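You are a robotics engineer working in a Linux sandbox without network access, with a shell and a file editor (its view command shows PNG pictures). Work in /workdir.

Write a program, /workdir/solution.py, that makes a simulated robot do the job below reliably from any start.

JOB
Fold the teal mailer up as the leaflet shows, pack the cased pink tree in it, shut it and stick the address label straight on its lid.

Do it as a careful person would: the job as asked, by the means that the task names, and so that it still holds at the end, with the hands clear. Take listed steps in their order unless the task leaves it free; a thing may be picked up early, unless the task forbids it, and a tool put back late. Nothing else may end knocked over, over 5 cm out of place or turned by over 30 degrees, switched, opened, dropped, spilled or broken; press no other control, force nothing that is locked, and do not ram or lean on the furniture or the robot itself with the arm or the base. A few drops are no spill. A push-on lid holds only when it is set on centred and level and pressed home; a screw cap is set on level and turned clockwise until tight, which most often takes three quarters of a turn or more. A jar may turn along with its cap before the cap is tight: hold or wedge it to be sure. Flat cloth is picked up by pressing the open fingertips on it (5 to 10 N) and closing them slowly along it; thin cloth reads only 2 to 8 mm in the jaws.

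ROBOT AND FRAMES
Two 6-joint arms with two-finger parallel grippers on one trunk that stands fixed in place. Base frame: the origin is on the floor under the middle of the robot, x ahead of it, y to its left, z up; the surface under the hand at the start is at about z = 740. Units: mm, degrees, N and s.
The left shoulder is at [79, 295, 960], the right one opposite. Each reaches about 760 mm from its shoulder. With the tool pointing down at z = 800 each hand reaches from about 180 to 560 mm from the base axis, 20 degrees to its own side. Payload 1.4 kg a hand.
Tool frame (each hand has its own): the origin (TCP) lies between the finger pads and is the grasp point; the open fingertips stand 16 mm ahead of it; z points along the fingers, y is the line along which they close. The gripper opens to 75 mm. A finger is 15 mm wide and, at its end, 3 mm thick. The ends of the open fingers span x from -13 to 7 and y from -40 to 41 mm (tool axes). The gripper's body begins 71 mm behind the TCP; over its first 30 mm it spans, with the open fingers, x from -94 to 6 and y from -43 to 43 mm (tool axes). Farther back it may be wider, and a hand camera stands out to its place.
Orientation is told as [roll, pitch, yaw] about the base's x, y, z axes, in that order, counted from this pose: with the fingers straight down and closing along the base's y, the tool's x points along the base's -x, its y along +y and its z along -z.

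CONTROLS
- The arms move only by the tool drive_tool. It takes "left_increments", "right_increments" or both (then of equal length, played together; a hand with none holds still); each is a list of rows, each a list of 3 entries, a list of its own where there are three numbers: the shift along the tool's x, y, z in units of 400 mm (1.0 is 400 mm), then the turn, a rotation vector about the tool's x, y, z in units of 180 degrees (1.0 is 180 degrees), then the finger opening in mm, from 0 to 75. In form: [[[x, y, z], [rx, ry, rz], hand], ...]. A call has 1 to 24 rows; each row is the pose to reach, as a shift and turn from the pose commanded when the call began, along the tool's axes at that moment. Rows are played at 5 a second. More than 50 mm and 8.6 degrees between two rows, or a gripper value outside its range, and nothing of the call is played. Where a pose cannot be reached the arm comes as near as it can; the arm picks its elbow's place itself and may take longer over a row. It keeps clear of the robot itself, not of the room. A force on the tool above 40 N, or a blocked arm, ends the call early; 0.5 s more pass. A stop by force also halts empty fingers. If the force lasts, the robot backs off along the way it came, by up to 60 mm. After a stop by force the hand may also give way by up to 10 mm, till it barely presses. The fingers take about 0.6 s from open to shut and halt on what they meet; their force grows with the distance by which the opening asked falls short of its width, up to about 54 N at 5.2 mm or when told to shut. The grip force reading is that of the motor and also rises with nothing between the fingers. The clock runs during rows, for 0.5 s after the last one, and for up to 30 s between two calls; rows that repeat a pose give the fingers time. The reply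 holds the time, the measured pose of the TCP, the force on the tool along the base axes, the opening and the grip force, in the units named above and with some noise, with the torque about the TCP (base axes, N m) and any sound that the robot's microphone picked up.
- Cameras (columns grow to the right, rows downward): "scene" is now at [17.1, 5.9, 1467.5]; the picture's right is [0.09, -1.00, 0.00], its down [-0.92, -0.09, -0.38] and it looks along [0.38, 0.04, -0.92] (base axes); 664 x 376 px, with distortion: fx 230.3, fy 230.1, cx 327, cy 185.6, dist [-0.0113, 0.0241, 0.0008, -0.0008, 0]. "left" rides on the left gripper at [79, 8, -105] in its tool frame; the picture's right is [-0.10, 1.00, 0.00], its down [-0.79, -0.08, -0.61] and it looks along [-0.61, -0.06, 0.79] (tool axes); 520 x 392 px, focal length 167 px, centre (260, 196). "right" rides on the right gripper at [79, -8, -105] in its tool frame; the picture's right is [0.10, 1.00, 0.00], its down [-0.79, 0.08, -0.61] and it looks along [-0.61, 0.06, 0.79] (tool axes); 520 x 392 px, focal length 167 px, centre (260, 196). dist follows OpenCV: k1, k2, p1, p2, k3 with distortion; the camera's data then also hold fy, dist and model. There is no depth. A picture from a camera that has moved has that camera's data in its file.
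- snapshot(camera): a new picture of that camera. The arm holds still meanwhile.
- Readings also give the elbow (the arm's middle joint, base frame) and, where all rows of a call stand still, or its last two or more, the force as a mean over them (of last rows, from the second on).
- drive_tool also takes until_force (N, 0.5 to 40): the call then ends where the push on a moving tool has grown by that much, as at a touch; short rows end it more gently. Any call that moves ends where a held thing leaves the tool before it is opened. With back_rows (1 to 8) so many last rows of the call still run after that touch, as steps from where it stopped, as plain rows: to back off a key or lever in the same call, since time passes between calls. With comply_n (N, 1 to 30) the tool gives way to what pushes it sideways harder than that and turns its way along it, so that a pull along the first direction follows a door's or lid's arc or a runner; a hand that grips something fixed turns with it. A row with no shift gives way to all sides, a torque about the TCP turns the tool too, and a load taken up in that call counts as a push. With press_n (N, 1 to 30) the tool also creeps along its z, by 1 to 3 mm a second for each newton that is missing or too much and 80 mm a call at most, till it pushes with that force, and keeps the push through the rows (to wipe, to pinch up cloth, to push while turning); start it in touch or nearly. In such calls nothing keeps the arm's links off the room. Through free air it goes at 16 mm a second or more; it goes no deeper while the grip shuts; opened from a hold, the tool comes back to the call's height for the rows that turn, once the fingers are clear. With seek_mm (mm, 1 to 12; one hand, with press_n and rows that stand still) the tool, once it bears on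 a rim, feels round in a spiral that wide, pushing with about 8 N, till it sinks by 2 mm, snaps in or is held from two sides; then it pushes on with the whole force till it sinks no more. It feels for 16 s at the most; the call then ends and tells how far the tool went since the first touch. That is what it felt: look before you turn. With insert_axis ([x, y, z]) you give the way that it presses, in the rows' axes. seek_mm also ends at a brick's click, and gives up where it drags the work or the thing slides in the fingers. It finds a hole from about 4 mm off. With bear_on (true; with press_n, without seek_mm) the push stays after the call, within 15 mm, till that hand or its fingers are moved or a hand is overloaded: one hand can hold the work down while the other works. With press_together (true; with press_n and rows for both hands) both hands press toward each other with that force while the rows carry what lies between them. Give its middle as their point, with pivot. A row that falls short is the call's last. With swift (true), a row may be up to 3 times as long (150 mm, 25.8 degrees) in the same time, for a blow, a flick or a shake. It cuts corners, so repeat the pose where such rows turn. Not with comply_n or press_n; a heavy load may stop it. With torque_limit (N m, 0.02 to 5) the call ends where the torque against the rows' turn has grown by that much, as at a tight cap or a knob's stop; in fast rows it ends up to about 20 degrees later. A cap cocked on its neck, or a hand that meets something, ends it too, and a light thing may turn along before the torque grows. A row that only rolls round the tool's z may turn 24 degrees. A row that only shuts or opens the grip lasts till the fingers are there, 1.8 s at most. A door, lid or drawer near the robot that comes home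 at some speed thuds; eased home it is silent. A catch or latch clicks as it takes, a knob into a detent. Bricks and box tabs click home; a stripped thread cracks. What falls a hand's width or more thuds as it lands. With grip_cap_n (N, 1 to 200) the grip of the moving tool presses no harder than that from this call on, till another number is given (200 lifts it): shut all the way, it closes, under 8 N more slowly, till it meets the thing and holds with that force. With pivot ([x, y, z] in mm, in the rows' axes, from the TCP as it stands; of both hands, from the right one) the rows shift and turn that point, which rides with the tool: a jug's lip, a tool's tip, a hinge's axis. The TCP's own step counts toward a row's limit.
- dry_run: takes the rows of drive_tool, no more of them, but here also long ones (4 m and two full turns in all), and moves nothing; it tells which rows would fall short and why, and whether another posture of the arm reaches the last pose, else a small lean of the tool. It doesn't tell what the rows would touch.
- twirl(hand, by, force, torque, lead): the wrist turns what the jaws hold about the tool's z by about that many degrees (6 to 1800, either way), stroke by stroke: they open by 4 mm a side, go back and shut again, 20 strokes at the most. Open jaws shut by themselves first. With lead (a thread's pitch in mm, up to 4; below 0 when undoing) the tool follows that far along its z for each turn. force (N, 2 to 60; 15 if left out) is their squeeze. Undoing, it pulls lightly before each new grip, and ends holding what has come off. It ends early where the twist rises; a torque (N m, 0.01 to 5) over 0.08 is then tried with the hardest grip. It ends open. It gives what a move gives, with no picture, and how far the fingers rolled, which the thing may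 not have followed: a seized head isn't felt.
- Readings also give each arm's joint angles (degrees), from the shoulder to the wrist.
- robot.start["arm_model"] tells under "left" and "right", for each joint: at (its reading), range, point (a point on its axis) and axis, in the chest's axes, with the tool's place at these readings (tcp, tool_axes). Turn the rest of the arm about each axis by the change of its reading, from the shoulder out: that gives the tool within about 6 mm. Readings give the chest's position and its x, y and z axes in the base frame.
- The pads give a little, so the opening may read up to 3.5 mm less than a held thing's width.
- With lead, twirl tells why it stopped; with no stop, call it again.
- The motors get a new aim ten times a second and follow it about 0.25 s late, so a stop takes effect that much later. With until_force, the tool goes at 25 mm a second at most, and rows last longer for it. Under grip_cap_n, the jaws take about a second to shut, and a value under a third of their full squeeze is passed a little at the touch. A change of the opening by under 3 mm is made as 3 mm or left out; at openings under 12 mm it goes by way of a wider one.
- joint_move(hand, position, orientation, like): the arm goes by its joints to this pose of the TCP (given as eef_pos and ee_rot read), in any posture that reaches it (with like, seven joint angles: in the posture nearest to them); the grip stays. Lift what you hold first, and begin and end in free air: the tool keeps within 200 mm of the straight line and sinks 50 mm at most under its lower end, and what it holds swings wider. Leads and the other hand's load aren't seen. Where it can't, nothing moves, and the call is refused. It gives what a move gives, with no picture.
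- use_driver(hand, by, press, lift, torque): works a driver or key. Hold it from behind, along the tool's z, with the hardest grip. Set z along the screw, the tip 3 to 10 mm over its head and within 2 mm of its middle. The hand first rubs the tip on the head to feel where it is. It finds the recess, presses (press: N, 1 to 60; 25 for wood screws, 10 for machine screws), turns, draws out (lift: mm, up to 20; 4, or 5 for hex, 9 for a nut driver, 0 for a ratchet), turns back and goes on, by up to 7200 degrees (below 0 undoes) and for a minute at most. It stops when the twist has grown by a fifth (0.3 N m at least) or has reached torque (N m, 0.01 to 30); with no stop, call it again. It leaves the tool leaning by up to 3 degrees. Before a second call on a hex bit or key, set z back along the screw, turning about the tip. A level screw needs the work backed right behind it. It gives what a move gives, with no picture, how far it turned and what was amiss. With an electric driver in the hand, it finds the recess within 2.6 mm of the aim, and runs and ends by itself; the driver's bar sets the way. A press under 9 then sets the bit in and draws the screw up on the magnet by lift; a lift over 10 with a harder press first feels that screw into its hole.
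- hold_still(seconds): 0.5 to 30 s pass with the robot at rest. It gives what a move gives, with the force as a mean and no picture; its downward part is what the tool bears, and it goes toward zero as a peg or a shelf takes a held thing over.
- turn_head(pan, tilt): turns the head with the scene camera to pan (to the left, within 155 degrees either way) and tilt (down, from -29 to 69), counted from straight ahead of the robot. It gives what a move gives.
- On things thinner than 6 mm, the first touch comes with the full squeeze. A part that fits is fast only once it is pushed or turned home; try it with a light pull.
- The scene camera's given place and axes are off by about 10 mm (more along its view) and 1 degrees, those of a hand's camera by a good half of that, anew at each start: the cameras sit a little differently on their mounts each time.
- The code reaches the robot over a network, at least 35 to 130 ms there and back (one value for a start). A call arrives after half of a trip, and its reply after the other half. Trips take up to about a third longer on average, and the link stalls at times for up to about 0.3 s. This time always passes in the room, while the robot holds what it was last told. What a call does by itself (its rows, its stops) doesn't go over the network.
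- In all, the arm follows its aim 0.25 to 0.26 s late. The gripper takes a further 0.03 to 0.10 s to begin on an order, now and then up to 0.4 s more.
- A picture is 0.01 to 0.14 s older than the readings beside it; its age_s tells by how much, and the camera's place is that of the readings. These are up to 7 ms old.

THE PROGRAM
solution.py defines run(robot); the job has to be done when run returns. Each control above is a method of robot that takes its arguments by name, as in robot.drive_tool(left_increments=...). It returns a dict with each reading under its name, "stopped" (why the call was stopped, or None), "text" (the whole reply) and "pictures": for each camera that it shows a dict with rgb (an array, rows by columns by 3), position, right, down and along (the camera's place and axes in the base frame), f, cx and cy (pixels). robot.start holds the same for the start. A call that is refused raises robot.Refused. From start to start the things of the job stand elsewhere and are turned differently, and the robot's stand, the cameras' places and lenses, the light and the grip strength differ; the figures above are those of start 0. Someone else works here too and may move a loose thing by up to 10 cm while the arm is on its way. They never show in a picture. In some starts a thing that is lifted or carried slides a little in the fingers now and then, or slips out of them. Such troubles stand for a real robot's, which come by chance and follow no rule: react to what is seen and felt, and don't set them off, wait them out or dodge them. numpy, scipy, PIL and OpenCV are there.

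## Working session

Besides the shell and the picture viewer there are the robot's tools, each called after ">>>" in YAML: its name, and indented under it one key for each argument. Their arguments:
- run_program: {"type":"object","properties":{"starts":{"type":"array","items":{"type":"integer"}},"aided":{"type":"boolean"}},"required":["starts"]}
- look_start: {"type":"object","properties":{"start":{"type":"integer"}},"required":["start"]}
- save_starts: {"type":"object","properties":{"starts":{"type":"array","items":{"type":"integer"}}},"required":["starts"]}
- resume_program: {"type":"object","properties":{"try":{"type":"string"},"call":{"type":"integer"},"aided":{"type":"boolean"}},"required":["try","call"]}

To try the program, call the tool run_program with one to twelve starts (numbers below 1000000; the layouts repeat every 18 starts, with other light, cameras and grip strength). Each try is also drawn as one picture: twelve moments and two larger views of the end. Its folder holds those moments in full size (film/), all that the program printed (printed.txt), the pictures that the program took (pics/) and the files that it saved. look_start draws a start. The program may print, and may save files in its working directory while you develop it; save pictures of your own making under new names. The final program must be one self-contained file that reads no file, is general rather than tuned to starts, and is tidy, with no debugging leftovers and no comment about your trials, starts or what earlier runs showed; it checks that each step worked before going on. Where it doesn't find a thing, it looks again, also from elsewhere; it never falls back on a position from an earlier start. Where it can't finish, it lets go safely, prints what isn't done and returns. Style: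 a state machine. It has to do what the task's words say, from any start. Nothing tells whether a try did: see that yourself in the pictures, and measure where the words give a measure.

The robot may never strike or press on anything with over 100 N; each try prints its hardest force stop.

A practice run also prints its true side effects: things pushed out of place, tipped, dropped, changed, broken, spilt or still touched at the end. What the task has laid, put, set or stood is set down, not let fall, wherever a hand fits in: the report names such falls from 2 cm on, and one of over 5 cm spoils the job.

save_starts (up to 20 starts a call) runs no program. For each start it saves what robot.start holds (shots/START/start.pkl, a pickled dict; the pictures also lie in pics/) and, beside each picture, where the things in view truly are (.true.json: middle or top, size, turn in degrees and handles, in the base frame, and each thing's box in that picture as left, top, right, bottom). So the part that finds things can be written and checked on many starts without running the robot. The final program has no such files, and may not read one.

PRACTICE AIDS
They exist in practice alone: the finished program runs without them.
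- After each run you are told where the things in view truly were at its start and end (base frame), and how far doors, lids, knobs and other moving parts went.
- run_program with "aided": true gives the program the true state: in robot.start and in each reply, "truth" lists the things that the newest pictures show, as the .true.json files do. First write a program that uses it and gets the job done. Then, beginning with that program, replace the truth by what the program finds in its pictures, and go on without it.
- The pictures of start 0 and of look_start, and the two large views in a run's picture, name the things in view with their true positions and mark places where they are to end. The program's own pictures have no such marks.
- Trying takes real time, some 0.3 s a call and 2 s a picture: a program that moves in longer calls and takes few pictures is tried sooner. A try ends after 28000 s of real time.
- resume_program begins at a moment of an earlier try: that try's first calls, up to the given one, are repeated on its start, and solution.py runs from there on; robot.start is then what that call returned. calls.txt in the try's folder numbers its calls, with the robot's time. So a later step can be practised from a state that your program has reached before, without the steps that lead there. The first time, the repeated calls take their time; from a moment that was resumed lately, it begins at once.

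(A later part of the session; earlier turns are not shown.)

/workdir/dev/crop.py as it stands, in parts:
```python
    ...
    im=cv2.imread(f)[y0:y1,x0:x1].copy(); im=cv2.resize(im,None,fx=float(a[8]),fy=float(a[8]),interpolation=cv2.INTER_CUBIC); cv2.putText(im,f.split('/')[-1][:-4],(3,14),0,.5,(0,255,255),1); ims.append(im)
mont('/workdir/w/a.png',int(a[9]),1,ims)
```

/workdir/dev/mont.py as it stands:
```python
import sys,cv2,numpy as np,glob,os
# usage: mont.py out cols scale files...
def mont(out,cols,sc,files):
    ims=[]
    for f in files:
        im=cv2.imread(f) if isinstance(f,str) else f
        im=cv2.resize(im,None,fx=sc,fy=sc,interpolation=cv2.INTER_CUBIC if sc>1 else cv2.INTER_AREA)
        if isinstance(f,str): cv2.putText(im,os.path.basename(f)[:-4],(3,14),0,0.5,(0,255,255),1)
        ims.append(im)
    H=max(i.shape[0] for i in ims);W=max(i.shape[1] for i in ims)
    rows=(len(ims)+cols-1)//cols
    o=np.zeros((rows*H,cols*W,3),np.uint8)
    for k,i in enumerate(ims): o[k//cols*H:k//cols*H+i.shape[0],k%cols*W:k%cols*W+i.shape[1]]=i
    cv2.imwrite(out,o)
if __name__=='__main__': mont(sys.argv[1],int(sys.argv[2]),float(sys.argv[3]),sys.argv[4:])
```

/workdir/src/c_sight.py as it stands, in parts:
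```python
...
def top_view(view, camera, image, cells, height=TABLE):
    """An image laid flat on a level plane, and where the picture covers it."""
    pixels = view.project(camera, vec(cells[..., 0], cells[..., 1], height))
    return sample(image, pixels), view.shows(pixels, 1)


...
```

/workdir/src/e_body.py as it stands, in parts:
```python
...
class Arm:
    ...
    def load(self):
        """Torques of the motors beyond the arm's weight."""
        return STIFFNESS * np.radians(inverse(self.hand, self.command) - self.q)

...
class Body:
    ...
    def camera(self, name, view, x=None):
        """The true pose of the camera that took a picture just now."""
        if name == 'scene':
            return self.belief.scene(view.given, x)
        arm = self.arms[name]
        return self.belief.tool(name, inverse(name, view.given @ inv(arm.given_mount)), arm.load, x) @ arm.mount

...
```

>>> run_program:
  starts: [0,1,3,5,7,11,12,14,15,16]
  aided: true

```text
start 0: the program ran to its end; ended at 85 s after 52 calls; force stops 0; side effects: none; picture: runs/049_start0/film.png
truly, at the start (base frame, mm): teal mailer middle [306.0, 104.0, 741.0], turned -61.0 degrees; cased pink tree middle [344.0, 336.0, 760.0], turned 153.0 degrees; teal mailer inside top [310.0, 106.0, 743.0], turned -61.0 degrees; address label middle [546.0, -200.0, 815.0], turned -76.0 degrees; teal mailer left back ear middle [329.0, 243.0, 741.0], turned to 0.0 degrees (shut 90.0, open 0.0); teal mailer left outer wall middle [250.0, 207.0, 741.0], turned to -0.0 degrees (shut 90.0, open 0.0); teal mailer left wall top middle [234.0, 236.0, 741.0], turned to 0.0 degrees (shut 90.0, open 0.0); teal mailer left lid wing middle [413.0, 275.0, 741.0], turned to 0.0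 degrees (shut 90.0, open 0.0); teal mailer back wall middle [383.0, 146.0, 741.0], turned to -0.0 degrees (shut 90.0, open 0.0); teal mailer left inner wall middle [219.0, 264.0, 741.0], turned to 0.0 degrees (shut 90.0, open 0.0); teal mailer lid middle [459.0, 188.0, 741.0], turned to -0.0 degrees (shut 90.0, open 0.0); teal mailer left front ear middle [177.0, 160.0, 741.0], turned to -0.0 degrees (shut 90.0, open 0.0); teal mailer front wall middle [229.0, 62.0, 741.0], turned to 0.0 degrees (shut 90.0, open 0.0); teal mailer tuck flap middle [532.0, 227.0, 741.0], turned to -0.0 degrees (shut 90.0, open 0.0); teal mailer right back ear middle [435.0, 48.0, 741.0], turned to 0.0 degrees (shut 90.0, open 0.0); yellow citrine tree middle [306.0, 475.0, 772.0], turned -90.0 degrees
truly, at the end (base frame, mm): teal mailer middle [306.0, 104.0, 741.0], turned -61.0 degrees; cased pink tree middle [344.0, 336.0, 760.0], turned 153.0 degrees; teal mailer inside top [310.0, 106.0, 743.0], turned -61.0 degrees; address label middle [546.0, -200.0, 815.0], turned -76.0 degrees; yellow citrine tree middle [306.0, 475.0, 772.0], turned -90.0 degrees; blue sodalite tree middle [386.0, 475.0, 772.0], turned -90.0 degrees; orange carnelian tree middle [271.0, 535.0, 772.0], turned -90.0 degrees; purple amethyst tree middle [351.0, 535.0, 772.0], turned -90.0 degrees; stepped side middle [383.0, 601.0, 850.0], turned -90.0 degrees; red garnet tree middle [471.0, 475.0, 772.0], turned -90.0 degrees; green aventurine tree middle [436.0, 535.0, 772.0], turned -90.0 degrees; stepped side middle [383.0, 649.0, 850.0], turned -90.0 degrees; teal mailer left back ear middle [329.0, 243.0, 741.0], turned to 0.0 degrees (shut 90.0, open 0.0); teal mailer left inner wall middle [219.0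, 264.0, 741.0], turned to 0.0 degrees (shut 90.0, open 0.0); teal mailer left lid wing middle [413.0, 275.0, 741.0], turned to 0.0 degrees (shut 90.0, open 0.0); teal mailer left wall top middle [234.0, 236.0, 741.0], turned to 0.0 degrees (shut 90.0, open 0.0)
truly, parts that move: teal mailer left back ear turns from 90 (shut) to 0 (open) degrees: 0 at the start, 0 to 0 on the way, 0 at the end; teal mailer left outer wall turns from 90 (shut) to 0 (open) degrees: -0 at the start, -0 to -0 on the way, -0 at the end; teal mailer left wall top turns from 90 (shut) to 0 (open) degrees: 0 at the start, 0 to 0 on the way, 0 at the end; teal mailer left lid wing turns from 90 (shut) to 0 (open) degrees: 0 at the start, 0 to 0 on the way, 0 at the end; teal mailer back wall turns from 90 (shut) to 0 (open) degrees: -0 at the start, -0 to -0 on the way, -0 at the end; teal mailer left inner wall turns from 90 (shut) to 0 (open) degrees: 0 at the start, 0 to 0 on the way, 0 at the end; teal mailer lid turns from 90 (shut) to 0 (open) degrees: -0 at the start, -0 to -0 on the way, -0 at the end; teal mailer left front ear turns from 90 (shut) to 0 (open) degrees: -0 at the start, -0 to -0 on the way, -0 at the end
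## mark 42  t=70 real=54

start 1: the program ran to its end; ended at 75 s after 46 calls; force stops 0; side effects: none; picture: runs/049_start1/film.png
truly, at the start (base frame, mm): teal mailer middle [480.0, 21.0, 741.0], turned -140.0 degrees; cased pink tree middle [381.0, 323.0, 760.0], turned 133.0 degrees; teal mailer inside top [483.0, 18.0, 743.0], turned -140.0 degrees; address label middle [351.0, -277.0, 815.0], turned -95.0 degrees; teal mailer right front ear middle [339.0, 16.0, 741.0], turned to -0.0 degrees (shut 90.0, open 0.0); label feeder middle [391.0, -281.0, 777.0], turned -95.0 degrees; teal mailer front wall middle [424.0, 88.0, 741.0], turned to 0.0 degrees (shut 90.0, open 0.0); teal mailer right outer wall middle [390.0, -55.0, 741.0], turned to -0.0 degrees (shut 90.0, open 0.0); teal mailer right wall top middle [365.0, -76.0, 741.0], turned to 0.0 degrees (shut 90.0, open 0.0); teal mailer right inner wall middle [341.0, -96.0, 741.0], turned to 0.0 degrees (shut 90.0, open 0.0); teal mailer left front ear middle [509.0, 159.0, 741.0], turned to -0.0 degrees (shut 90.0, open 0.0); yellow citrine tree middle [356.0, 425.0, 772.0], turned -90.0 degrees; teal mailer right back ear middle [451.0, -117.0, 741.0], turned to 0.0 degrees (shut 90.0, open 0.0); teal mailer left outer wall middle [570.0, 96.0, 741.0], turned to -0.0 degrees (shut 90.0, open 0.0); teal mailer back wall middle [537.0, -47.0, 741.0], turned to -0.0 degrees (shut 90.0, open 0.0); blue sodalite tree middle [436.0, 425.0, 772.0], turned -90.0 degrees
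truly, at the end (base frame, mm): teal mailer middle [480.0, 21.0, 741.0], turned -140.0 degrees; cased pink tree middle [381.0, 323.0, 760.0], turned 133.0 degrees; teal mailer inside top [483.0, 18.0, 743.0], turned -140.0 degrees; address label middle [351.0, -277.0, 815.0], turned -95.0 degrees; yellow citrine tree middle [356.0, 425.0, 772.0], turned -90.0 degrees; orange carnelian tree middle [321.0, 485.0, 772.0], turned -90.0 degrees; purple amethyst tree middle [401.0, 485.0, 772.0], turned -90.0 degrees; blue sodalite tree middle [436.0, 425.0, 772.0], turned -90.0 degrees; stepped side middle [433.0, 551.0, 850.0], turned -90.0 degrees; label feeder middle [391.0, -281.0, 777.0], turned -95.0 degrees; green aventurine tree middle [486.0, 485.0, 772.0], turned -90.0 degrees; stepped side middle [433.0, 599.0, 850.0], turned -90.0 degrees; red garnet tree middle [521.0, 425.0, 772.0], turned -90.0 degrees; slotted block middle [433.0, 575.0, 750.0], turned -90.0 degrees; teal mailer right lid wing middle [518.0, -177.0, 741.0], turned to 0.0 degrees (shut 90.0, open 0.0); teal mailer right inner wall middle [341.0, -96.0, 741.0], turned to 0.0 degrees (shut 90.0, open 0.0)
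truly, parts that move: teal mailer right front ear turns from 90 (shut) to 0 (open) degrees: -0 at the start, -0 to -0 on the way, -0 at the end; teal mailer front wall turns from 90 (shut) to 0 (open) degrees: 0 at the start, 0 to 0 on the way, 0 at the end; teal mailer right outer wall turns from 90 (shut) to 0 (open) degrees: -0 at the start, -0 to -0 on the way, -0 at the end; teal mailer right wall top turns from 90 (shut) to 0 (open) degrees: 0 at the start, 0 to 0 on the way, 0 at the end; teal mailer right inner wall turns from 90 (shut) to 0 (open) degrees: 0 at the start, 0 to 0 on the way, 0 at the end; teal mailer left front ear turns from 90 (shut) to 0 (open) degrees: -0 at the start, -0 to -0 on the way, -0 at the end; teal mailer right back ear turns from 90 (shut) to 0 (open) degrees: 0 at the start, 0 to 0 on the way, 0 at the end; teal mailer left outer wall turns from 90 (shut) to 0 (open) degrees: -0 at the start, -0 to -0 on the way, -0 at the end
## mark 36  t=62 real=46

start 3: the program ran to its end; ended at 90 s after 50 calls; force stops 0; side effects: none; picture: runs/049_start3/film.png
truly, at the start (base frame, mm): teal mailer middle [270.0, 54.0, 741.0], turned -103.0 degrees; cased pink tree middle [506.0, 261.0, 760.0], turned -71.0 degrees; teal mailer inside top [274.0, 53.0, 743.0], turned -103.0 degrees; address label middle [443.0, -250.0, 815.0], turned -97.0 degrees; teal mailer right back ear middle [330.0, -73.0, 741.0], turned to 0.0 degrees (shut 90.0, open 0.0); teal mailer right outer wall middle [244.0, -60.0, 741.0], turned to -0.0 degrees (shut 90.0, open 0.0); teal mailer right wall top middle [237.0, -92.0, 741.0], turned to 0.0 degrees (shut 90.0, open 0.0); teal mailer right lid wing middle [420.0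, -80.0, 741.0], turned to 0.0 degrees (shut 90.0, open 0.0); teal mailer right inner wall middle [230.0, -123.0, 741.0], turned to 0.0 degrees (shut 90.0, open 0.0); orange carnelian tree middle [271.0, 485.0, 772.0], turned -90.0 degrees; teal mailer back wall middle [356.0, 35.0, 741.0], turned to -0.0 degrees (shut 90.0, open 0.0); yellow citrine tree middle [306.0, 425.0, 772.0], turned -90.0 degrees; purple amethyst tree middle [351.0, 485.0, 772.0], turned -90.0 degrees; teal mailer lid middle [440.0, 16.0, 741.0], turned to -0.0 degrees (shut 90.0, open 0.0); stepped side middle [383.0, 551.0, 850.0], turned -90.0 degrees; teal mailer right front ear middle [161.0, -35.0, 741.0], turned to -0.0 degrees (shut 90.0, open 0.0)
truly, at the end (base frame, mm): teal mailer middle [270.0, 54.0, 741.0], turned -103.0 degrees; cased pink tree middle [506.0, 261.0, 760.0], turned -71.0 degrees; teal mailer inside top [274.0, 53.0, 743.0], turned -103.0 degrees; address label middle [443.0, -250.0, 815.0], turned -97.0 degrees; yellow citrine tree middle [306.0, 425.0, 772.0], turned -90.0 degrees; orange carnelian tree middle [271.0, 485.0, 772.0], turned -90.0 degrees; purple amethyst tree middle [351.0, 485.0, 772.0], turned -90.0 degrees; blue sodalite tree middle [386.0, 425.0, 772.0], turned -90.0 degrees; stepped side middle [383.0, 551.0, 850.0], turned -90.0 degrees; green aventurine tree middle [436.0, 485.0, 772.0], turned -90.0 degrees; stepped side middle [383.0, 599.0, 850.0], turned -90.0 degrees; red garnet tree middle [471.0, 425.0, 772.0], turned -90.0 degrees; slotted block middle [384.0, 575.0, 750.0], turned -90.0 degrees; teal mailer left inner wall middle [310.0, 231.0, 741.0], turned to 0.0 degrees (shut 90.0, open 0.0); label feeder middle [483.0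, -256.0, 777.0], turned -97.0 degrees; teal mailer left wall top middle [303.0, 200.0, 741.0], turned to 0.0 degrees (shut 90.0, open 0.0)
truly, parts that move: teal mailer right back ear turns from 90 (shut) to 0 (open) degrees: 0 at the start, 0 to 0 on the way, 0 at the end; teal mailer right outer wall turns from 90 (shut) to 0 (open) degrees: -0 at the start, -0 to -0 on the way, -0 at the end; teal mailer right wall top turns from 90 (shut) to 0 (open) degrees: 0 at the start, 0 to 0 on the way, 0 at the end; teal mailer right lid wing turns from 90 (shut) to 0 (open) degrees: 0 at the start, 0 to 0 on the way, 0 at the end; teal mailer right inner wall turns from 90 (shut) to 0 (open) degrees: 0 at the start, 0 to 0 on the way, 0 at the end; teal mailer back wall turns from 90 (shut) to 0 (open) degrees: -0 at the start, -0 to -0 on the way, -0 at the end; teal mailer lid turns from 90 (shut) to 0 (open) degrees: -0 at the start, -0 to -0 on the way, -0 at the end; teal mailer right front ear turns from 90 (shut) to 0 (open) degrees: -0 at the start, -0 to -0 on the way, -0 at the end
## mark 40  t=71 real=57

start 5: the program ran to its end; ended at 92 s after 54 calls; force stops 0; side effects: none; picture: runs/049_start5/film.png
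truly, at the start (base frame, mm): teal mailer middle [355.0, 7.0, 741.0], turned -108.0 degrees; cased pink tree middle [573.0, 179.0, 760.0], turned -118.0 degrees; teal mailer inside top [359.0, 5.0, 743.0], turned -108.0 degrees; address label middle [573.0, -325.0, 815.0], turned -76.0 degrees; orange carnelian tree middle [321.0, 435.0, 772.0], turned -90.0 degrees; yellow citrine tree middle [356.0, 375.0, 772.0], turned -90.0 degrees; purple amethyst tree middle [401.0, 435.0, 772.0], turned -90.0 degrees; stepped side middle [433.0, 501.0, 850.0], turned -90.0 degrees; blue sodalite tree middle [436.0, 375.0, 772.0], turned -90.0 degrees; stepped side middle [433.0, 549.0, 850.0], turned -90.0 degrees; slotted block middle [434.0, 525.0, 750.0], turned -90.0 degrees; green aventurine tree middle [486.0, 435.0, 772.0], turned -90.0 degrees; red garnet tree middle [521.0, 375.0, 772.0], turned -90.0 degrees; teal mailer right inner wall middle [299.0, -166.0, 741.0], turned to 0.0 degrees (shut 90.0, open 0.0); walnut stand base middle [433.0, 700.0, 749.0], turned -90.0 degrees; teal mailer left inner wall middle [411.0, 180.0, 741.0], turned to 0.0 degrees (shut 90.0, open 0.0)
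truly, at the end (base frame, mm): teal mailer middle [355.0, 7.0, 741.0], turned -108.0 degrees; cased pink tree middle [573.0, 179.0, 760.0], turned -118.0 degrees; teal mailer inside top [359.0, 5.0, 743.0], turned -108.0 degrees; address label middle [573.0, -325.0, 815.0], turned -76.0 degrees; orange carnelian tree middle [321.0, 435.0, 772.0], turned -90.0 degrees; yellow citrine tree middle [356.0, 375.0, 772.0], turned -90.0 degrees; purple amethyst tree middle [401.0, 435.0, 772.0], turned -90.0 degrees; stepped side middle [433.0, 501.0, 850.0], turned -90.0 degrees; blue sodalite tree middle [436.0, 375.0, 772.0], turned -90.0 degrees; stepped side middle [433.0, 549.0, 850.0], turned -90.0 degrees; green aventurine tree middle [486.0, 435.0, 772.0], turned -90.0 degrees; slotted block middle [434.0, 525.0, 750.0], turned -90.0 degrees; red garnet tree middle [521.0, 375.0, 772.0], turned -90.0 degrees; teal mailer right inner wall middle [299.0, -166.0, 741.0], turned to 0.0 degrees (shut 90.0, open 0.0); teal mailer left inner wall middle [411.0, 180.0, 741.0], turned to 0.0 degrees (shut 90.0, open 0.0); teal mailer left front ear middle [307.0, 139.0, 741.0], turned to -0.0 degrees (shut 90.0, open 0.0)
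truly, parts that move: teal mailer right inner wall turns from 90 (shut) to 0 (open) degrees: 0 at the start, 0 to 0 on the way, 0 at the end; teal mailer left inner wall turns from 90 (shut) to 0 (open) degrees: 0 at the start, 0 to 0 on the way, 0 at the end; teal mailer left wall top turns from 90 (shut) to 0 (open) degrees: 0 at the start, 0 to 0 on the way, 0 at the end; teal mailer left outer wall turns from 90 (shut) to 0 (open) degrees: -0 at the start, -0 to -0 on the way, -0 at the end; teal mailer left front ear turns from 90 (shut) to 0 (open) degrees: -0 at the start, -0 to -0 on the way, -0 at the end; teal mailer left back ear turns from 90 (shut) to 0 (open) degrees: 0 at the start, 0 to 0 on the way, 0 at the end; teal mailer right wall top turns from 90 (shut) to 0 (open) degrees: 0 at the start, 0 to 0 on the way, 0 at the end; teal mailer right back ear turns from 90 (shut) to 0 (open) degrees: 0 at the start, 0 to 0 on the way, 0 at the end
## mark 44  t=73 real=55

start 7: the program ran to its end; ended at 72 s after 46 calls; force stops 0; side effects: none; picture: runs/049_start7/film.png
truly, at the start (base frame, mm): teal mailer middle [450.0, 137.0, 741.0], turned 168.0 degrees; cased pink tree middle [419.0, 338.0, 760.0], turned 178.0 degrees; teal mailer inside top [450.0, 133.0, 743.0], turned 168.0 degrees; address label middle [310.0, -298.0, 815.0], turned -86.0 degrees; teal mailer right lid wing middle [318.0, -15.0, 741.0], turned to 0.0 degrees (shut 90.0, open 0.0); teal mailer right front ear middle [360.0, 245.0, 741.0], turned to -0.0 degrees (shut 90.0, open 0.0); teal mailer right wall top middle [304.0, 168.0, 741.0], turned to 0.0 degrees (shut 90.0, open 0.0); teal mailer right inner wall middle [273.0, 175.0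, 741.0], turned to 0.0 degrees (shut 90.0, open 0.0); teal mailer right outer wall middle [335.0, 161.0, 741.0], turned to -0.0 degrees (shut 90.0, open 0.0); teal mailer right back ear middle [324.0, 75.0, 741.0], turned to 0.0 degrees (shut 90.0, open 0.0); yellow citrine tree middle [306.0, 425.0, 772.0], turned -90.0 degrees; teal mailer lid middle [414.0, -34.0, 741.0], turned to -0.0 degrees (shut 90.0, open 0.0); blue sodalite tree middle [386.0, 425.0, 772.0], turned -90.0 degrees; teal mailer tuck flap middle [397.0, -115.0, 741.0], turned to -0.0 degrees (shut 90.0, open 0.0); teal mailer front wall middle [469.0, 223.0, 741.0], turned to 0.0 degrees (shut 90.0, open 0.0); teal mailer back wall middle [432.0, 51.0, 741.0], turned to -0.0 degrees (shut 90.0, open 0.0)
truly, at the end (base frame, mm): teal mailer middle [450.0, 137.0, 741.0], turned 168.0 degrees; cased pink tree middle [419.0, 338.0, 760.0], turned 178.0 degrees; teal mailer inside top [450.0, 133.0, 743.0], turned 168.0 degrees; address label middle [310.0, -298.0, 815.0], turned -86.0 degrees; yellow citrine tree middle [306.0, 425.0, 772.0], turned -90.0 degrees; orange carnelian tree middle [271.0, 485.0, 772.0], turned -90.0 degrees; purple amethyst tree middle [351.0, 485.0, 772.0], turned -90.0 degrees; blue sodalite tree middle [386.0, 425.0, 772.0], turned -90.0 degrees; stepped side middle [383.0, 551.0, 850.0], turned -90.0 degrees; green aventurine tree middle [436.0, 485.0, 772.0], turned -90.0 degrees; label feeder middle [350.0, -295.0, 777.0], turned -86.0 degrees; stepped side middle [383.0, 599.0, 850.0], turned -90.0 degrees; red garnet tree middle [471.0, 425.0, 772.0], turned -90.0 degrees; slotted block middle [384.0, 575.0, 750.0], turned -90.0 degrees; teal mailer right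 front ear middle [360.0, 245.0, 741.0], turned to -0.0 degrees (shut 90.0, open 0.0); teal mailer right inner wall middle [273.0, 175.0, 741.0], turned to 0.0 degrees (shut 90.0, open 0.0)
truly, parts that move: teal mailer right lid wing turns from 90 (shut) to 0 (open) degrees: 0 at the start, 0 to 0 on the way, 0 at the end; teal mailer right front ear turns from 90 (shut) to 0 (open) degrees: -0 at the start, -0 to -0 on the way, -0 at the end; teal mailer right wall top turns from 90 (shut) to 0 (open) degrees: 0 at the start, 0 to 0 on the way, 0 at the end; teal mailer right inner wall turns from 90 (shut) to 0 (open) degrees: 0 at the start, 0 to 0 on the way, 0 at the end; teal mailer right outer wall turns from 90 (shut) to 0 (open) degrees: -0 at the start, -0 to -0 on the way, -0 at the end; teal mailer right back ear turns from 90 (shut) to 0 (open) degrees: 0 at the start, 0 to 0 on the way, 0 at the end; teal mailer lid turns from 90 (shut) to 0 (open) degrees: -0 at the start, -0 to -0 on the way, -0 at the end; teal mailer tuck flap turns from 90 (shut) to 0 (open) degrees: -0 at the start, -0 to -0 on the way, -0 at the end
## mark 36  t=61 real=47

start 11: the program ran to its end; ended at 92 s after 50 calls; force stops 0; side effects: none; picture: runs/049_start11/film.png
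truly, at the start (base frame, mm): teal mailer middle [420.0, -34.0, 741.0], turned -88.0 degrees; cased pink tree middle [680.0, 275.0, 760.0], turned 71.0 degrees; teal mailer inside top [424.0, -34.0, 743.0], turned -88.0 degrees; address label middle [625.0, -283.0, 815.0], turned -104.0 degrees; orange carnelian tree middle [421.0, 485.0, 772.0], turned -90.0 degrees; yellow citrine tree middle [456.0, 425.0, 772.0], turned -90.0 degrees; purple amethyst tree middle [501.0, 485.0, 772.0], turned -90.0 degrees; stepped side middle [533.0, 551.0, 850.0], turned -90.0 degrees; blue sodalite tree middle [536.0, 425.0, 772.0], turned -90.0 degrees; stepped side middle [533.0, 599.0, 850.0], turned -90.0 degrees; slotted block middle [534.0, 575.0, 750.0], turned -90.0 degrees; green aventurine tree middle [586.0, 485.0, 772.0], turned -90.0 degrees; red garnet tree middle [621.0, 425.0, 772.0], turned -90.0 degrees; walnut stand base middle [533.0, 750.0, 749.0], turned -90.0 degrees; new roller middle [581.0, -750.0, 766.0], turned -90.0 degrees; roller cradle middle [581.0, -745.0, 752.0], turned -90.0 degrees
truly, at the end (base frame, mm): teal mailer middle [420.0, -34.0, 741.0], turned -88.0 degrees; cased pink tree middle [653.0, 321.0, 760.0], turned 72.0 degrees; teal mailer inside top [424.0, -34.0, 743.0], turned -88.0 degrees; address label middle [625.0, -283.0, 815.0], turned -104.0 degrees; orange carnelian tree middle [421.0, 485.0, 772.0], turned -90.0 degrees; yellow citrine tree middle [456.0, 425.0, 772.0], turned -90.0 degrees; purple amethyst tree middle [501.0, 485.0, 772.0], turned -90.0 degrees; blue sodalite tree middle [536.0, 425.0, 772.0], turned -90.0 degrees; stepped side middle [533.0, 551.0, 850.0], turned -90.0 degrees; stepped side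 middle [533.0, 599.0, 850.0], turned -90.0 degrees; green aventurine tree middle [586.0, 485.0, 772.0], turned -90.0 degrees; teal mailer right inner wall middle [426.0, -216.0, 741.0], turned to 0.0 degrees (shut 90.0, open 0.0); slotted block middle [534.0, 575.0, 750.0], turned -90.0 degrees; teal mailer right wall top middle [425.0, -184.0, 741.0], turned to 0.0 degrees (shut 90.0, open 0.0); red garnet tree middle [621.0, 425.0, 772.0], turned -90.0 degrees; teal mailer right front ear middle [337.0, -148.0, 741.0], turned to -0.0 degrees (shut 90.0, open 0.0)
truly, parts that move: teal mailer left inner wall turns from 90 (shut) to 0 (open) degrees: 0 at the start, 0 to 0 on the way, 0 at the end; teal mailer left wall top turns from 90 (shut) to 0 (open) degrees: 0 at the start, 0 to 0 on the way, 0 at the end; teal mailer left outer wall turns from 90 (shut) to 0 (open) degrees: -0 at the start, -0 to -0 on the way, -0 at the end; teal mailer left front ear turns from 90 (shut) to 0 (open) degrees: -0 at the start, -0 to -0 on the way, -0 at the end; teal mailer left back ear turns from 90 (shut) to 0 (open) degrees: 0 at the start, 0 to 0 on the way, 0 at the end; teal mailer left lid wing turns from 90 (shut) to 0 (open) degrees: 0 at the start, 0 to 0 on the way, 0 at the end; teal mailer right inner wall turns from 90 (shut) to 0 (open) degrees: 0 at the start, 0 to 0 on the way, 0 at the end; teal mailer right wall top turns from 90 (shut) to 0 (open) degrees: 0 at the start, 0 to 0 on the way, 0 at the end
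## mark 40  t=70 real=52

start 12: the program ran to its end; ended at 79 s after 48 calls; force stops 0; side effects: none; picture: runs/049_start12/film.png
truly, at the start (base frame, mm): teal mailer middle [362.0, 139.0, 741.0], turned -105.0 degrees; cased pink tree middle [374.0, 405.0, 760.0], turned -164.0 degrees; teal mailer inside top [366.0, 138.0, 743.0], turned -105.0 degrees; address label middle [383.0, -198.0, 815.0], turned -103.0 degrees; teal mailer right inner wall middle [315.0, -37.0, 741.0], turned to 0.0 degrees (shut 90.0, open 0.0); teal mailer right wall top middle [323.0, -6.0, 741.0], turned to 0.0 degrees (shut 90.0, open 0.0); teal mailer left outer wall middle [393.0, 252.0, 741.0], turned to -0.0 degrees (shut 90.0, open 0.0); teal mailer left front ear middle [308.0, 269.0, 741.0], turned to -0.0 degrees (shut 90.0, open 0.0); teal mailer left wall top middle [402.0, 283.0, 741.0], turned to 0.0 degrees (shut 90.0, open 0.0); teal mailer right outer wall middle [332.0, 25.0, 741.0], turned to -0.0 degrees (shut 90.0, open 0.0); teal mailer right front ear middle [250.0, 54.0, 741.0], turned to -0.0 degrees (shut 90.0, open 0.0); teal mailer left inner wall middle [410.0, 314.0, 741.0], turned to 0.0 degrees (shut 90.0, open 0.0); teal mailer left back ear middle [475.0, 223.0, 741.0], turned to 0.0 degrees (shut 90.0, open 0.0); teal mailer front wall middle [278.0, 162.0, 741.0], turned to 0.0 degrees (shut 90.0, open 0.0); teal mailer right back ear middle [417.0, 9.0, 741.0], turned to 0.0 degrees (shut 90.0, open 0.0); teal mailer back wall middle [447.0, 116.0, 741.0], turned to -0.0 degrees (shut 90.0, open 0.0)
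truly, at the end (base frame, mm): teal mailer middle [362.0, 139.0, 741.0], turned -105.0 degrees; cased pink tree middle [374.0, 405.0, 760.0], turned -164.0 degrees; teal mailer inside top [366.0, 138.0, 743.0], turned -105.0 degrees; address label middle [383.0, -198.0, 815.0], turned -103.0 degrees; yellow citrine tree middle [306.0, 525.0, 772.0], turned -90.0 degrees; blue sodalite tree middle [386.0, 525.0, 772.0], turned -90.0 degrees; orange carnelian tree middle [271.0, 585.0, 772.0], turned -90.0 degrees; purple amethyst tree middle [351.0, 585.0, 772.0], turned -90.0 degrees; red garnet tree middle [471.0, 525.0, 772.0], turned -90.0 degrees; teal mailer left front ear middle [308.0, 269.0, 741.0], turned to -0.0 degrees (shut 90.0, open 0.0); green aventurine tree middle [436.0, 585.0, 772.0], turned -90.0 degrees; stepped side middle [383.0, 651.0, 850.0], turned -90.0 degrees; teal mailer left inner wall middle [410.0, 314.0, 741.0], turned to 0.0 degrees (shut 90.0, open 0.0); teal mailer left wall top middle [402.0, 283.0, 741.0], turned to 0.0 degrees (shut 90.0, open 0.0); label feeder middle [422.0, -207.0, 777.0], turned -103.0 degrees; teal mailer left outer wall middle [393.0, 252.0, 741.0], turned to -0.0 degrees (shut 90.0, open 0.0)
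truly, parts that move: teal mailer right inner wall turns from 90 (shut) to 0 (open) degrees: 0 at the start, 0 to 0 on the way, 0 at the end; teal mailer right wall top turns from 90 (shut) to 0 (open) degrees: 0 at the start, 0 to 0 on the way, 0 at the end; teal mailer left outer wall turns from 90 (shut) to 0 (open) degrees: -0 at the start, -0 to -0 on the way, -0 at the end; teal mailer left front ear turns from 90 (shut) to 0 (open) degrees: -0 at the start, -0 to -0 on the way, -0 at the end; teal mailer left wall top turns from 90 (shut) to 0 (open) degrees: 0 at the start, 0 to 0 on the way, 0 at the end; teal mailer right outer wall turns from 90 (shut) to 0 (open) degrees: -0 at the start, -0 to -0 on the way, -0 at the end; teal mailer right front ear turns from 90 (shut) to 0 (open) degrees: -0 at the start, -0 to -0 on the way, -0 at the end; teal mailer left inner wall turns from 90 (shut) to 0 (open) degrees: 0 at the start, 0 to 0 on the way, 0 at the end
## mark 38  t=66 real=50

start 14: the program ran to its end; ended at 82 s after 50 calls; force stops 0; side effects: none; picture: runs/049_start14/film.png
truly, at the start (base frame, mm): teal mailer middle [479.0, -22.0, 741.0], turned 97.0 degrees; cased pink tree middle [442.0, 285.0, 760.0], turned -33.0 degrees; teal mailer inside top [475.0, -22.0, 743.0], turned 97.0 degrees; address label middle [602.0, -275.0, 815.0], turned -126.0 degrees; teal mailer right lid wing middle [292.0, 53.0, 741.0], turned to 0.0 degrees (shut 90.0, open 0.0); teal mailer right back ear middle [378.0, 77.0, 741.0], turned to 0.0 degrees (shut 90.0, open 0.0); teal mailer right inner wall middle [455.0, 158.0, 741.0], turned to 0.0 degrees (shut 90.0, open 0.0); teal mailer right wall top middle [459.0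, 127.0, 741.0], turned to 0.0 degrees (shut 90.0, open 0.0); teal mailer right outer wall middle [464.0, 95.0, 741.0], turned to -0.0 degrees (shut 90.0, open 0.0); teal mailer lid middle [306.0, -44.0, 741.0], turned to -0.0 degrees (shut 90.0, open 0.0); teal mailer back wall middle [391.0, -33.0, 741.0], turned to -0.0 degrees (shut 90.0, open 0.0); teal mailer tuck flap middle [224.0, -55.0, 741.0], turned to -0.0 degrees (shut 90.0, open 0.0); yellow citrine tree middle [406.0, 375.0, 772.0], turned -90.0 degrees; teal mailer right front ear middle [550.0, 99.0, 741.0], turned to -0.0 degrees (shut 90.0, open 0.0); teal mailer left lid wing middle [317.0, -142.0, 741.0], turned to 0.0 degrees (shut 90.0, open 0.0); blue sodalite tree middle [486.0, 375.0, 772.0], turned -90.0 degrees
truly, at the end (base frame, mm): teal mailer middle [479.0, -22.0, 741.0], turned 97.0 degrees; cased pink tree middle [442.0, 285.0, 760.0], turned -33.0 degrees; teal mailer inside top [475.0, -22.0, 743.0], turned 97.0 degrees; address label middle [602.0, -275.0, 815.0], turned -126.0 degrees; orange carnelian tree middle [371.0, 435.0, 772.0], turned -90.0 degrees; yellow citrine tree middle [406.0, 375.0, 772.0], turned -90.0 degrees; purple amethyst tree middle [451.0, 435.0, 772.0], turned -90.0 degrees; stepped side middle [483.0, 501.0, 850.0], turned -90.0 degrees; blue sodalite tree middle [486.0, 375.0, 772.0], turned -90.0 degrees; stepped side middle [483.0, 549.0, 850.0], turned -90.0 degrees; green aventurine tree middle [536.0, 435.0, 772.0], turned -90.0 degrees; slotted block middle [484.0, 525.0, 750.0], turned -90.0 degrees; red garnet tree middle [571.0, 375.0, 772.0], turned -90.0 degrees; teal mailer left lid wing middle [317.0, -142.0, 741.0], turned to 0.0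 degrees (shut 90.0, open 0.0); teal mailer left inner wall middle [502.0, -202.0, 741.0], turned to 0.0 degrees (shut 90.0, open 0.0); teal mailer left back ear middle [407.0, -143.0, 741.0], turned to 0.0 degrees (shut 90.0, open 0.0)
truly, parts that move: teal mailer right lid wing turns from 90 (shut) to 0 (open) degrees: 0 at the start, 0 to 0 on the way, 0 at the end; teal mailer right back ear turns from 90 (shut) to 0 (open) degrees: 0 at the start, 0 to 0 on the way, 0 at the end; teal mailer right inner wall turns from 90 (shut) to 0 (open) degrees: 0 at the start, 0 to 0 on the way, 0 at the end; teal mailer right wall top turns from 90 (shut) to 0 (open) degrees: 0 at the start, 0 to 0 on the way, 0 at the end; teal mailer right outer wall turns from 90 (shut) to 0 (open) degrees: -0 at the start, -0 to -0 on the way, -0 at the end; teal mailer lid turns from 90 (shut) to 0 (open) degrees: -0 at the start, -0 to -0 on the way, -0 at the end; teal mailer back wall turns from 90 (shut) to 0 (open) degrees: -0 at the start, -0 to -0 on the way, -0 at the end; teal mailer tuck flap turns from 90 (shut) to 0 (open) degrees: -0 at the start, -0 to -0 on the way, -0 at the end
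## mark 40  t=67 real=51

start 15: the program ran to its end; ended at 74 s after 46 calls; force stops 0; side effects: none; picture: runs/049_start15/film.png
truly, at the start (base frame, mm): teal mailer middle [241.0, 85.0, 741.0], turned -104.0 degrees; cased pink tree middle [451.0, 269.0, 760.0], turned -39.0 degrees; teal mailer inside top [245.0, 84.0, 743.0], turned -104.0 degrees; address label middle [389.0, -267.0, 815.0], turned -94.0 degrees; teal mailer right back ear middle [299.0, -44.0, 741.0], turned to 0.0 degrees (shut 90.0, open 0.0); teal mailer left back ear middle [352.0, 171.0, 741.0], turned to 0.0 degrees (shut 90.0, open 0.0); teal mailer right lid wing middle [388.0, -53.0, 741.0], turned to 0.0 degrees (shut 90.0, open 0.0); teal mailer left wall top middle [278.0, 230.0, 741.0], turned to 0.0 degrees (shut 90.0, open 0.0); teal mailer left outer wall middle [270.0, 199.0, 741.0], turned to -0.0 degrees (shut 90.0, open 0.0); teal mailer left inner wall middle [285.0, 261.0, 741.0], turned to 0.0 degrees (shut 90.0, open 0.0); teal mailer left lid wing middle [436.0, 137.0, 741.0], turned to 0.0 degrees (shut 90.0, open 0.0); teal mailer right wall top middle [205.0, -61.0, 741.0], turned to 0.0 degrees (shut 90.0, open 0.0); teal mailer right outer wall middle [213.0, -30.0, 741.0], turned to -0.0 degrees (shut 90.0, open 0.0); teal mailer right inner wall middle [197.0, -92.0, 741.0], turned to 0.0 degrees (shut 90.0, open 0.0); teal mailer back wall middle [327.0, 63.0, 741.0], turned to -0.0 degrees (shut 90.0, open 0.0); teal mailer lid middle [411.0, 42.0, 741.0], turned to -0.0 degrees (shut 90.0, open 0.0)
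truly, at the end (base frame, mm): teal mailer middle [241.0, 85.0, 741.0], turned -104.0 degrees; cased pink tree middle [451.0, 269.0, 760.0], turned -39.0 degrees; teal mailer inside top [245.0, 84.0, 743.0], turned -104.0 degrees; address label middle [389.0, -267.0, 815.0], turned -94.0 degrees; stepped side middle [333.0, 551.0, 850.0], turned -90.0 degrees; blue sodalite tree middle [336.0, 425.0, 772.0], turned -90.0 degrees; yellow citrine tree middle [256.0, 425.0, 772.0], turned -90.0 degrees; purple amethyst tree middle [301.0, 485.0, 772.0], turned -90.0 degrees; green aventurine tree middle [386.0, 485.0, 772.0], turned -90.0 degrees; orange carnelian tree middle [221.0, 485.0, 772.0], turned -90.0 degrees; red garnet tree middle [421.0, 425.0, 772.0], turned -90.0 degrees; stepped side middle [333.0, 599.0, 850.0], turned -90.0 degrees; slotted block middle [334.0, 575.0, 750.0], turned -90.0 degrees; label feeder middle [428.0, -269.0, 777.0], turned -94.0 degrees; teal mailer left inner wall middle [285.0, 261.0, 741.0], turned to 0.0 degrees (shut 90.0, open 0.0); teal mailer left wall top middle [278.0, 230.0, 741.0], turned to 0.0 degrees (shut 90.0, open 0.0)
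truly, parts that move: teal mailer right back ear turns from 90 (shut) to 0 (open) degrees: 0 at the start, 0 to 0 on the way, 0 at the end; teal mailer left back ear turns from 90 (shut) to 0 (open) degrees: 0 at the start, 0 to 0 on the way, 0 at the end; teal mailer right lid wing turns from 90 (shut) to 0 (open) degrees: 0 at the start, 0 to 0 on the way, 0 at the end; teal mailer left wall top turns from 90 (shut) to 0 (open) degrees: 0 at the start, 0 to 0 on the way, 0 at the end; teal mailer left outer wall turns from 90 (shut) to 0 (open) degrees: -0 at the start, -0 to -0 on the way, -0 at the end; teal mailer left inner wall turns from 90 (shut) to 0 (open) degrees: 0 at the start, 0 to 0 on the way, 0 at the end; teal mailer left lid wing turns from 90 (shut) to 0 (open) degrees: 0 at the start, 0 to 0 on the way, 0 at the end; teal mailer right wall top turns from 90 (shut) to 0 (open) degrees: 0 at the start, 0 to 0 on the way, 0 at the end
## mark 36  t=60 real=52

start 16: the program ran to its end; ended at 87 s after 52 calls; force stops 0; side effects: none; picture: runs/049_start16/film.png
truly, at the start (base frame, mm): teal mailer middle [423.0, -4.0, 741.0], turned 34.0 degrees; cased pink tree middle [251.0, 308.0, 760.0], turned -95.0 degrees; teal mailer inside top [421.0, -1.0, 743.0], turned 34.0 degrees; address label middle [489.0, -280.0, 815.0], turned -86.0 degrees; teal mailer left wall top middle [299.0, -88.0, 741.0], turned to 0.0 degrees (shut 90.0, open 0.0); teal mailer left outer wall middle [326.0, -70.0, 741.0], turned to -0.0 degrees (shut 90.0, open 0.0); teal mailer left inner wall middle [273.0, -106.0, 741.0], turned to 0.0 degrees (shut 90.0, open 0.0); teal mailer lid middle [325.0, 140.0, 741.0], turned to -0.0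 degrees (shut 90.0, open 0.0); teal mailer right lid wing middle [405.0, 197.0, 741.0], turned to 0.0 degrees (shut 90.0, open 0.0); teal mailer left front ear middle [380.0, -138.0, 741.0], turned to -0.0 degrees (shut 90.0, open 0.0); teal mailer tuck flap middle [278.0, 208.0, 741.0], turned to -0.0 degrees (shut 90.0, open 0.0); teal mailer back wall middle [373.0, 69.0, 741.0], turned to -0.0 degrees (shut 90.0, open 0.0); teal mailer left back ear middle [282.0, 5.0, 741.0], turned to 0.0 degrees (shut 90.0, open 0.0); teal mailer right back ear middle [466.0, 130.0, 741.0], turned to 0.0 degrees (shut 90.0, open 0.0); teal mailer left lid wing middle [243.0, 86.0, 741.0], turned to 0.0 degrees (shut 90.0, open 0.0); teal mailer front wall middle [472.0, -76.0, 741.0], turned to 0.0 degrees (shut 90.0, open 0.0)
truly, at the end (base frame, mm): teal mailer middle [423.0, -4.0, 741.0], turned 34.0 degrees; cased pink tree middle [251.0, 308.0, 760.0], turned -95.0 degrees; teal mailer inside top [421.0, -1.0, 743.0], turned 34.0 degrees; address label middle [489.0, -280.0, 815.0], turned -86.0 degrees; blue sodalite tree middle [336.0, 425.0, 772.0], turned -90.0 degrees; yellow citrine tree middle [256.0, 425.0, 772.0], turned -90.0 degrees; stepped side middle [333.0, 551.0, 850.0], turned -90.0 degrees; purple amethyst tree middle [301.0, 485.0, 772.0], turned -90.0 degrees; orange carnelian tree middle [221.0, 485.0, 772.0], turned -90.0 degrees; green aventurine tree middle [386.0, 485.0, 772.0], turned -90.0 degrees; red garnet tree middle [421.0, 425.0, 772.0], turned -90.0 degrees; stepped side middle [333.0, 599.0, 850.0], turned -90.0 degrees; slotted block middle [334.0, 575.0, 750.0], turned -90.0 degrees; teal mailer tuck flap middle [278.0, 208.0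, 741.0], turned to -0.0 degrees (shut 90.0, open 0.0); teal mailer right lid wing middle [405.0, 197.0, 741.0], turned to 0.0 degrees (shut 90.0, open 0.0); label feeder middle [529.0, -277.0, 777.0], turned -86.0 degrees
truly, parts that move: teal mailer left wall top turns from 90 (shut) to 0 (open) degrees: 0 at the start, 0 to 0 on the way, 0 at the end; teal mailer left outer wall turns from 90 (shut) to 0 (open) degrees: -0 at the start, -0 to -0 on the way, -0 at the end; teal mailer left inner wall turns from 90 (shut) to 0 (open) degrees: 0 at the start, 0 to 0 on the way, 0 at the end; teal mailer lid turns from 90 (shut) to 0 (open) degrees: -0 at the start, -0 to -0 on the way, -0 at the end; teal mailer right lid wing turns from 90 (shut) to 0 (open) degrees: 0 at the start, 0 to 0 on the way, 0 at the end; teal mailer left front ear turns from 90 (shut) to 0 (open) degrees: -0 at the start, -0 to -0 on the way, -0 at the end; teal mailer tuck flap turns from 90 (shut) to 0 (open) degrees: -0 at the start, -0 to -0 on the way, -0 at the end; teal mailer back wall turns from 90 (shut) to 0 (open) degrees: -0 at the start, -0 to -0 on the way, -0 at the end
## mark 42  t=70 real=53
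```

```bash
cd /workdir/dev; cat > t21.py <<'E'
from ex import *
from mont import mont
RUNS=sorted(glob.glob('/workdir/runs/049_start*'),key=lambda r:int(r.split('start')[1]))
def got(r,tag):
    if not os.path.exists(f'{r}/{tag}.pkl'): return None
    b,name,v,T,fr=pickle.load(open(f'{r}/{tag}.pkl','rb')); return b,name,v,T
def bgr(im): return im[...,::-1].clip(0,255).astype(np.uint8).copy()
if __name__=='__main__':
    ims=[]
    for r in RUNS:
        b,name,v,T=got(r,'scene1'); cam=b.camera(name,v)
        X,Y=np.meshgrid(np.arange(860,100,-2.),np.arange(560,-440,-2.),indexing='ij')
        im,_=top_view(v,cam,v.rgb,vec(X,Y)); im=bgr(im); cv2.putText(im,r.split('start')[1],(5,20),0,.7,(0,0,255),2); ims.append(im)
    mont('/workdir/w/a.png',4,1,ims)
    ims=[]
    for r in RUNS[:6]:
        for tag in ('left0','left1','right0','right1'):
            g=got(r,tag); ims.append(bgr(g[2].rgb)[:300,40:480] if g else np.zeros((300,440,3),np.uint8))
    mont('/workdir/w/b.png',4,1,ims)
E
python3 t21.py
```

```text
(no output)
```

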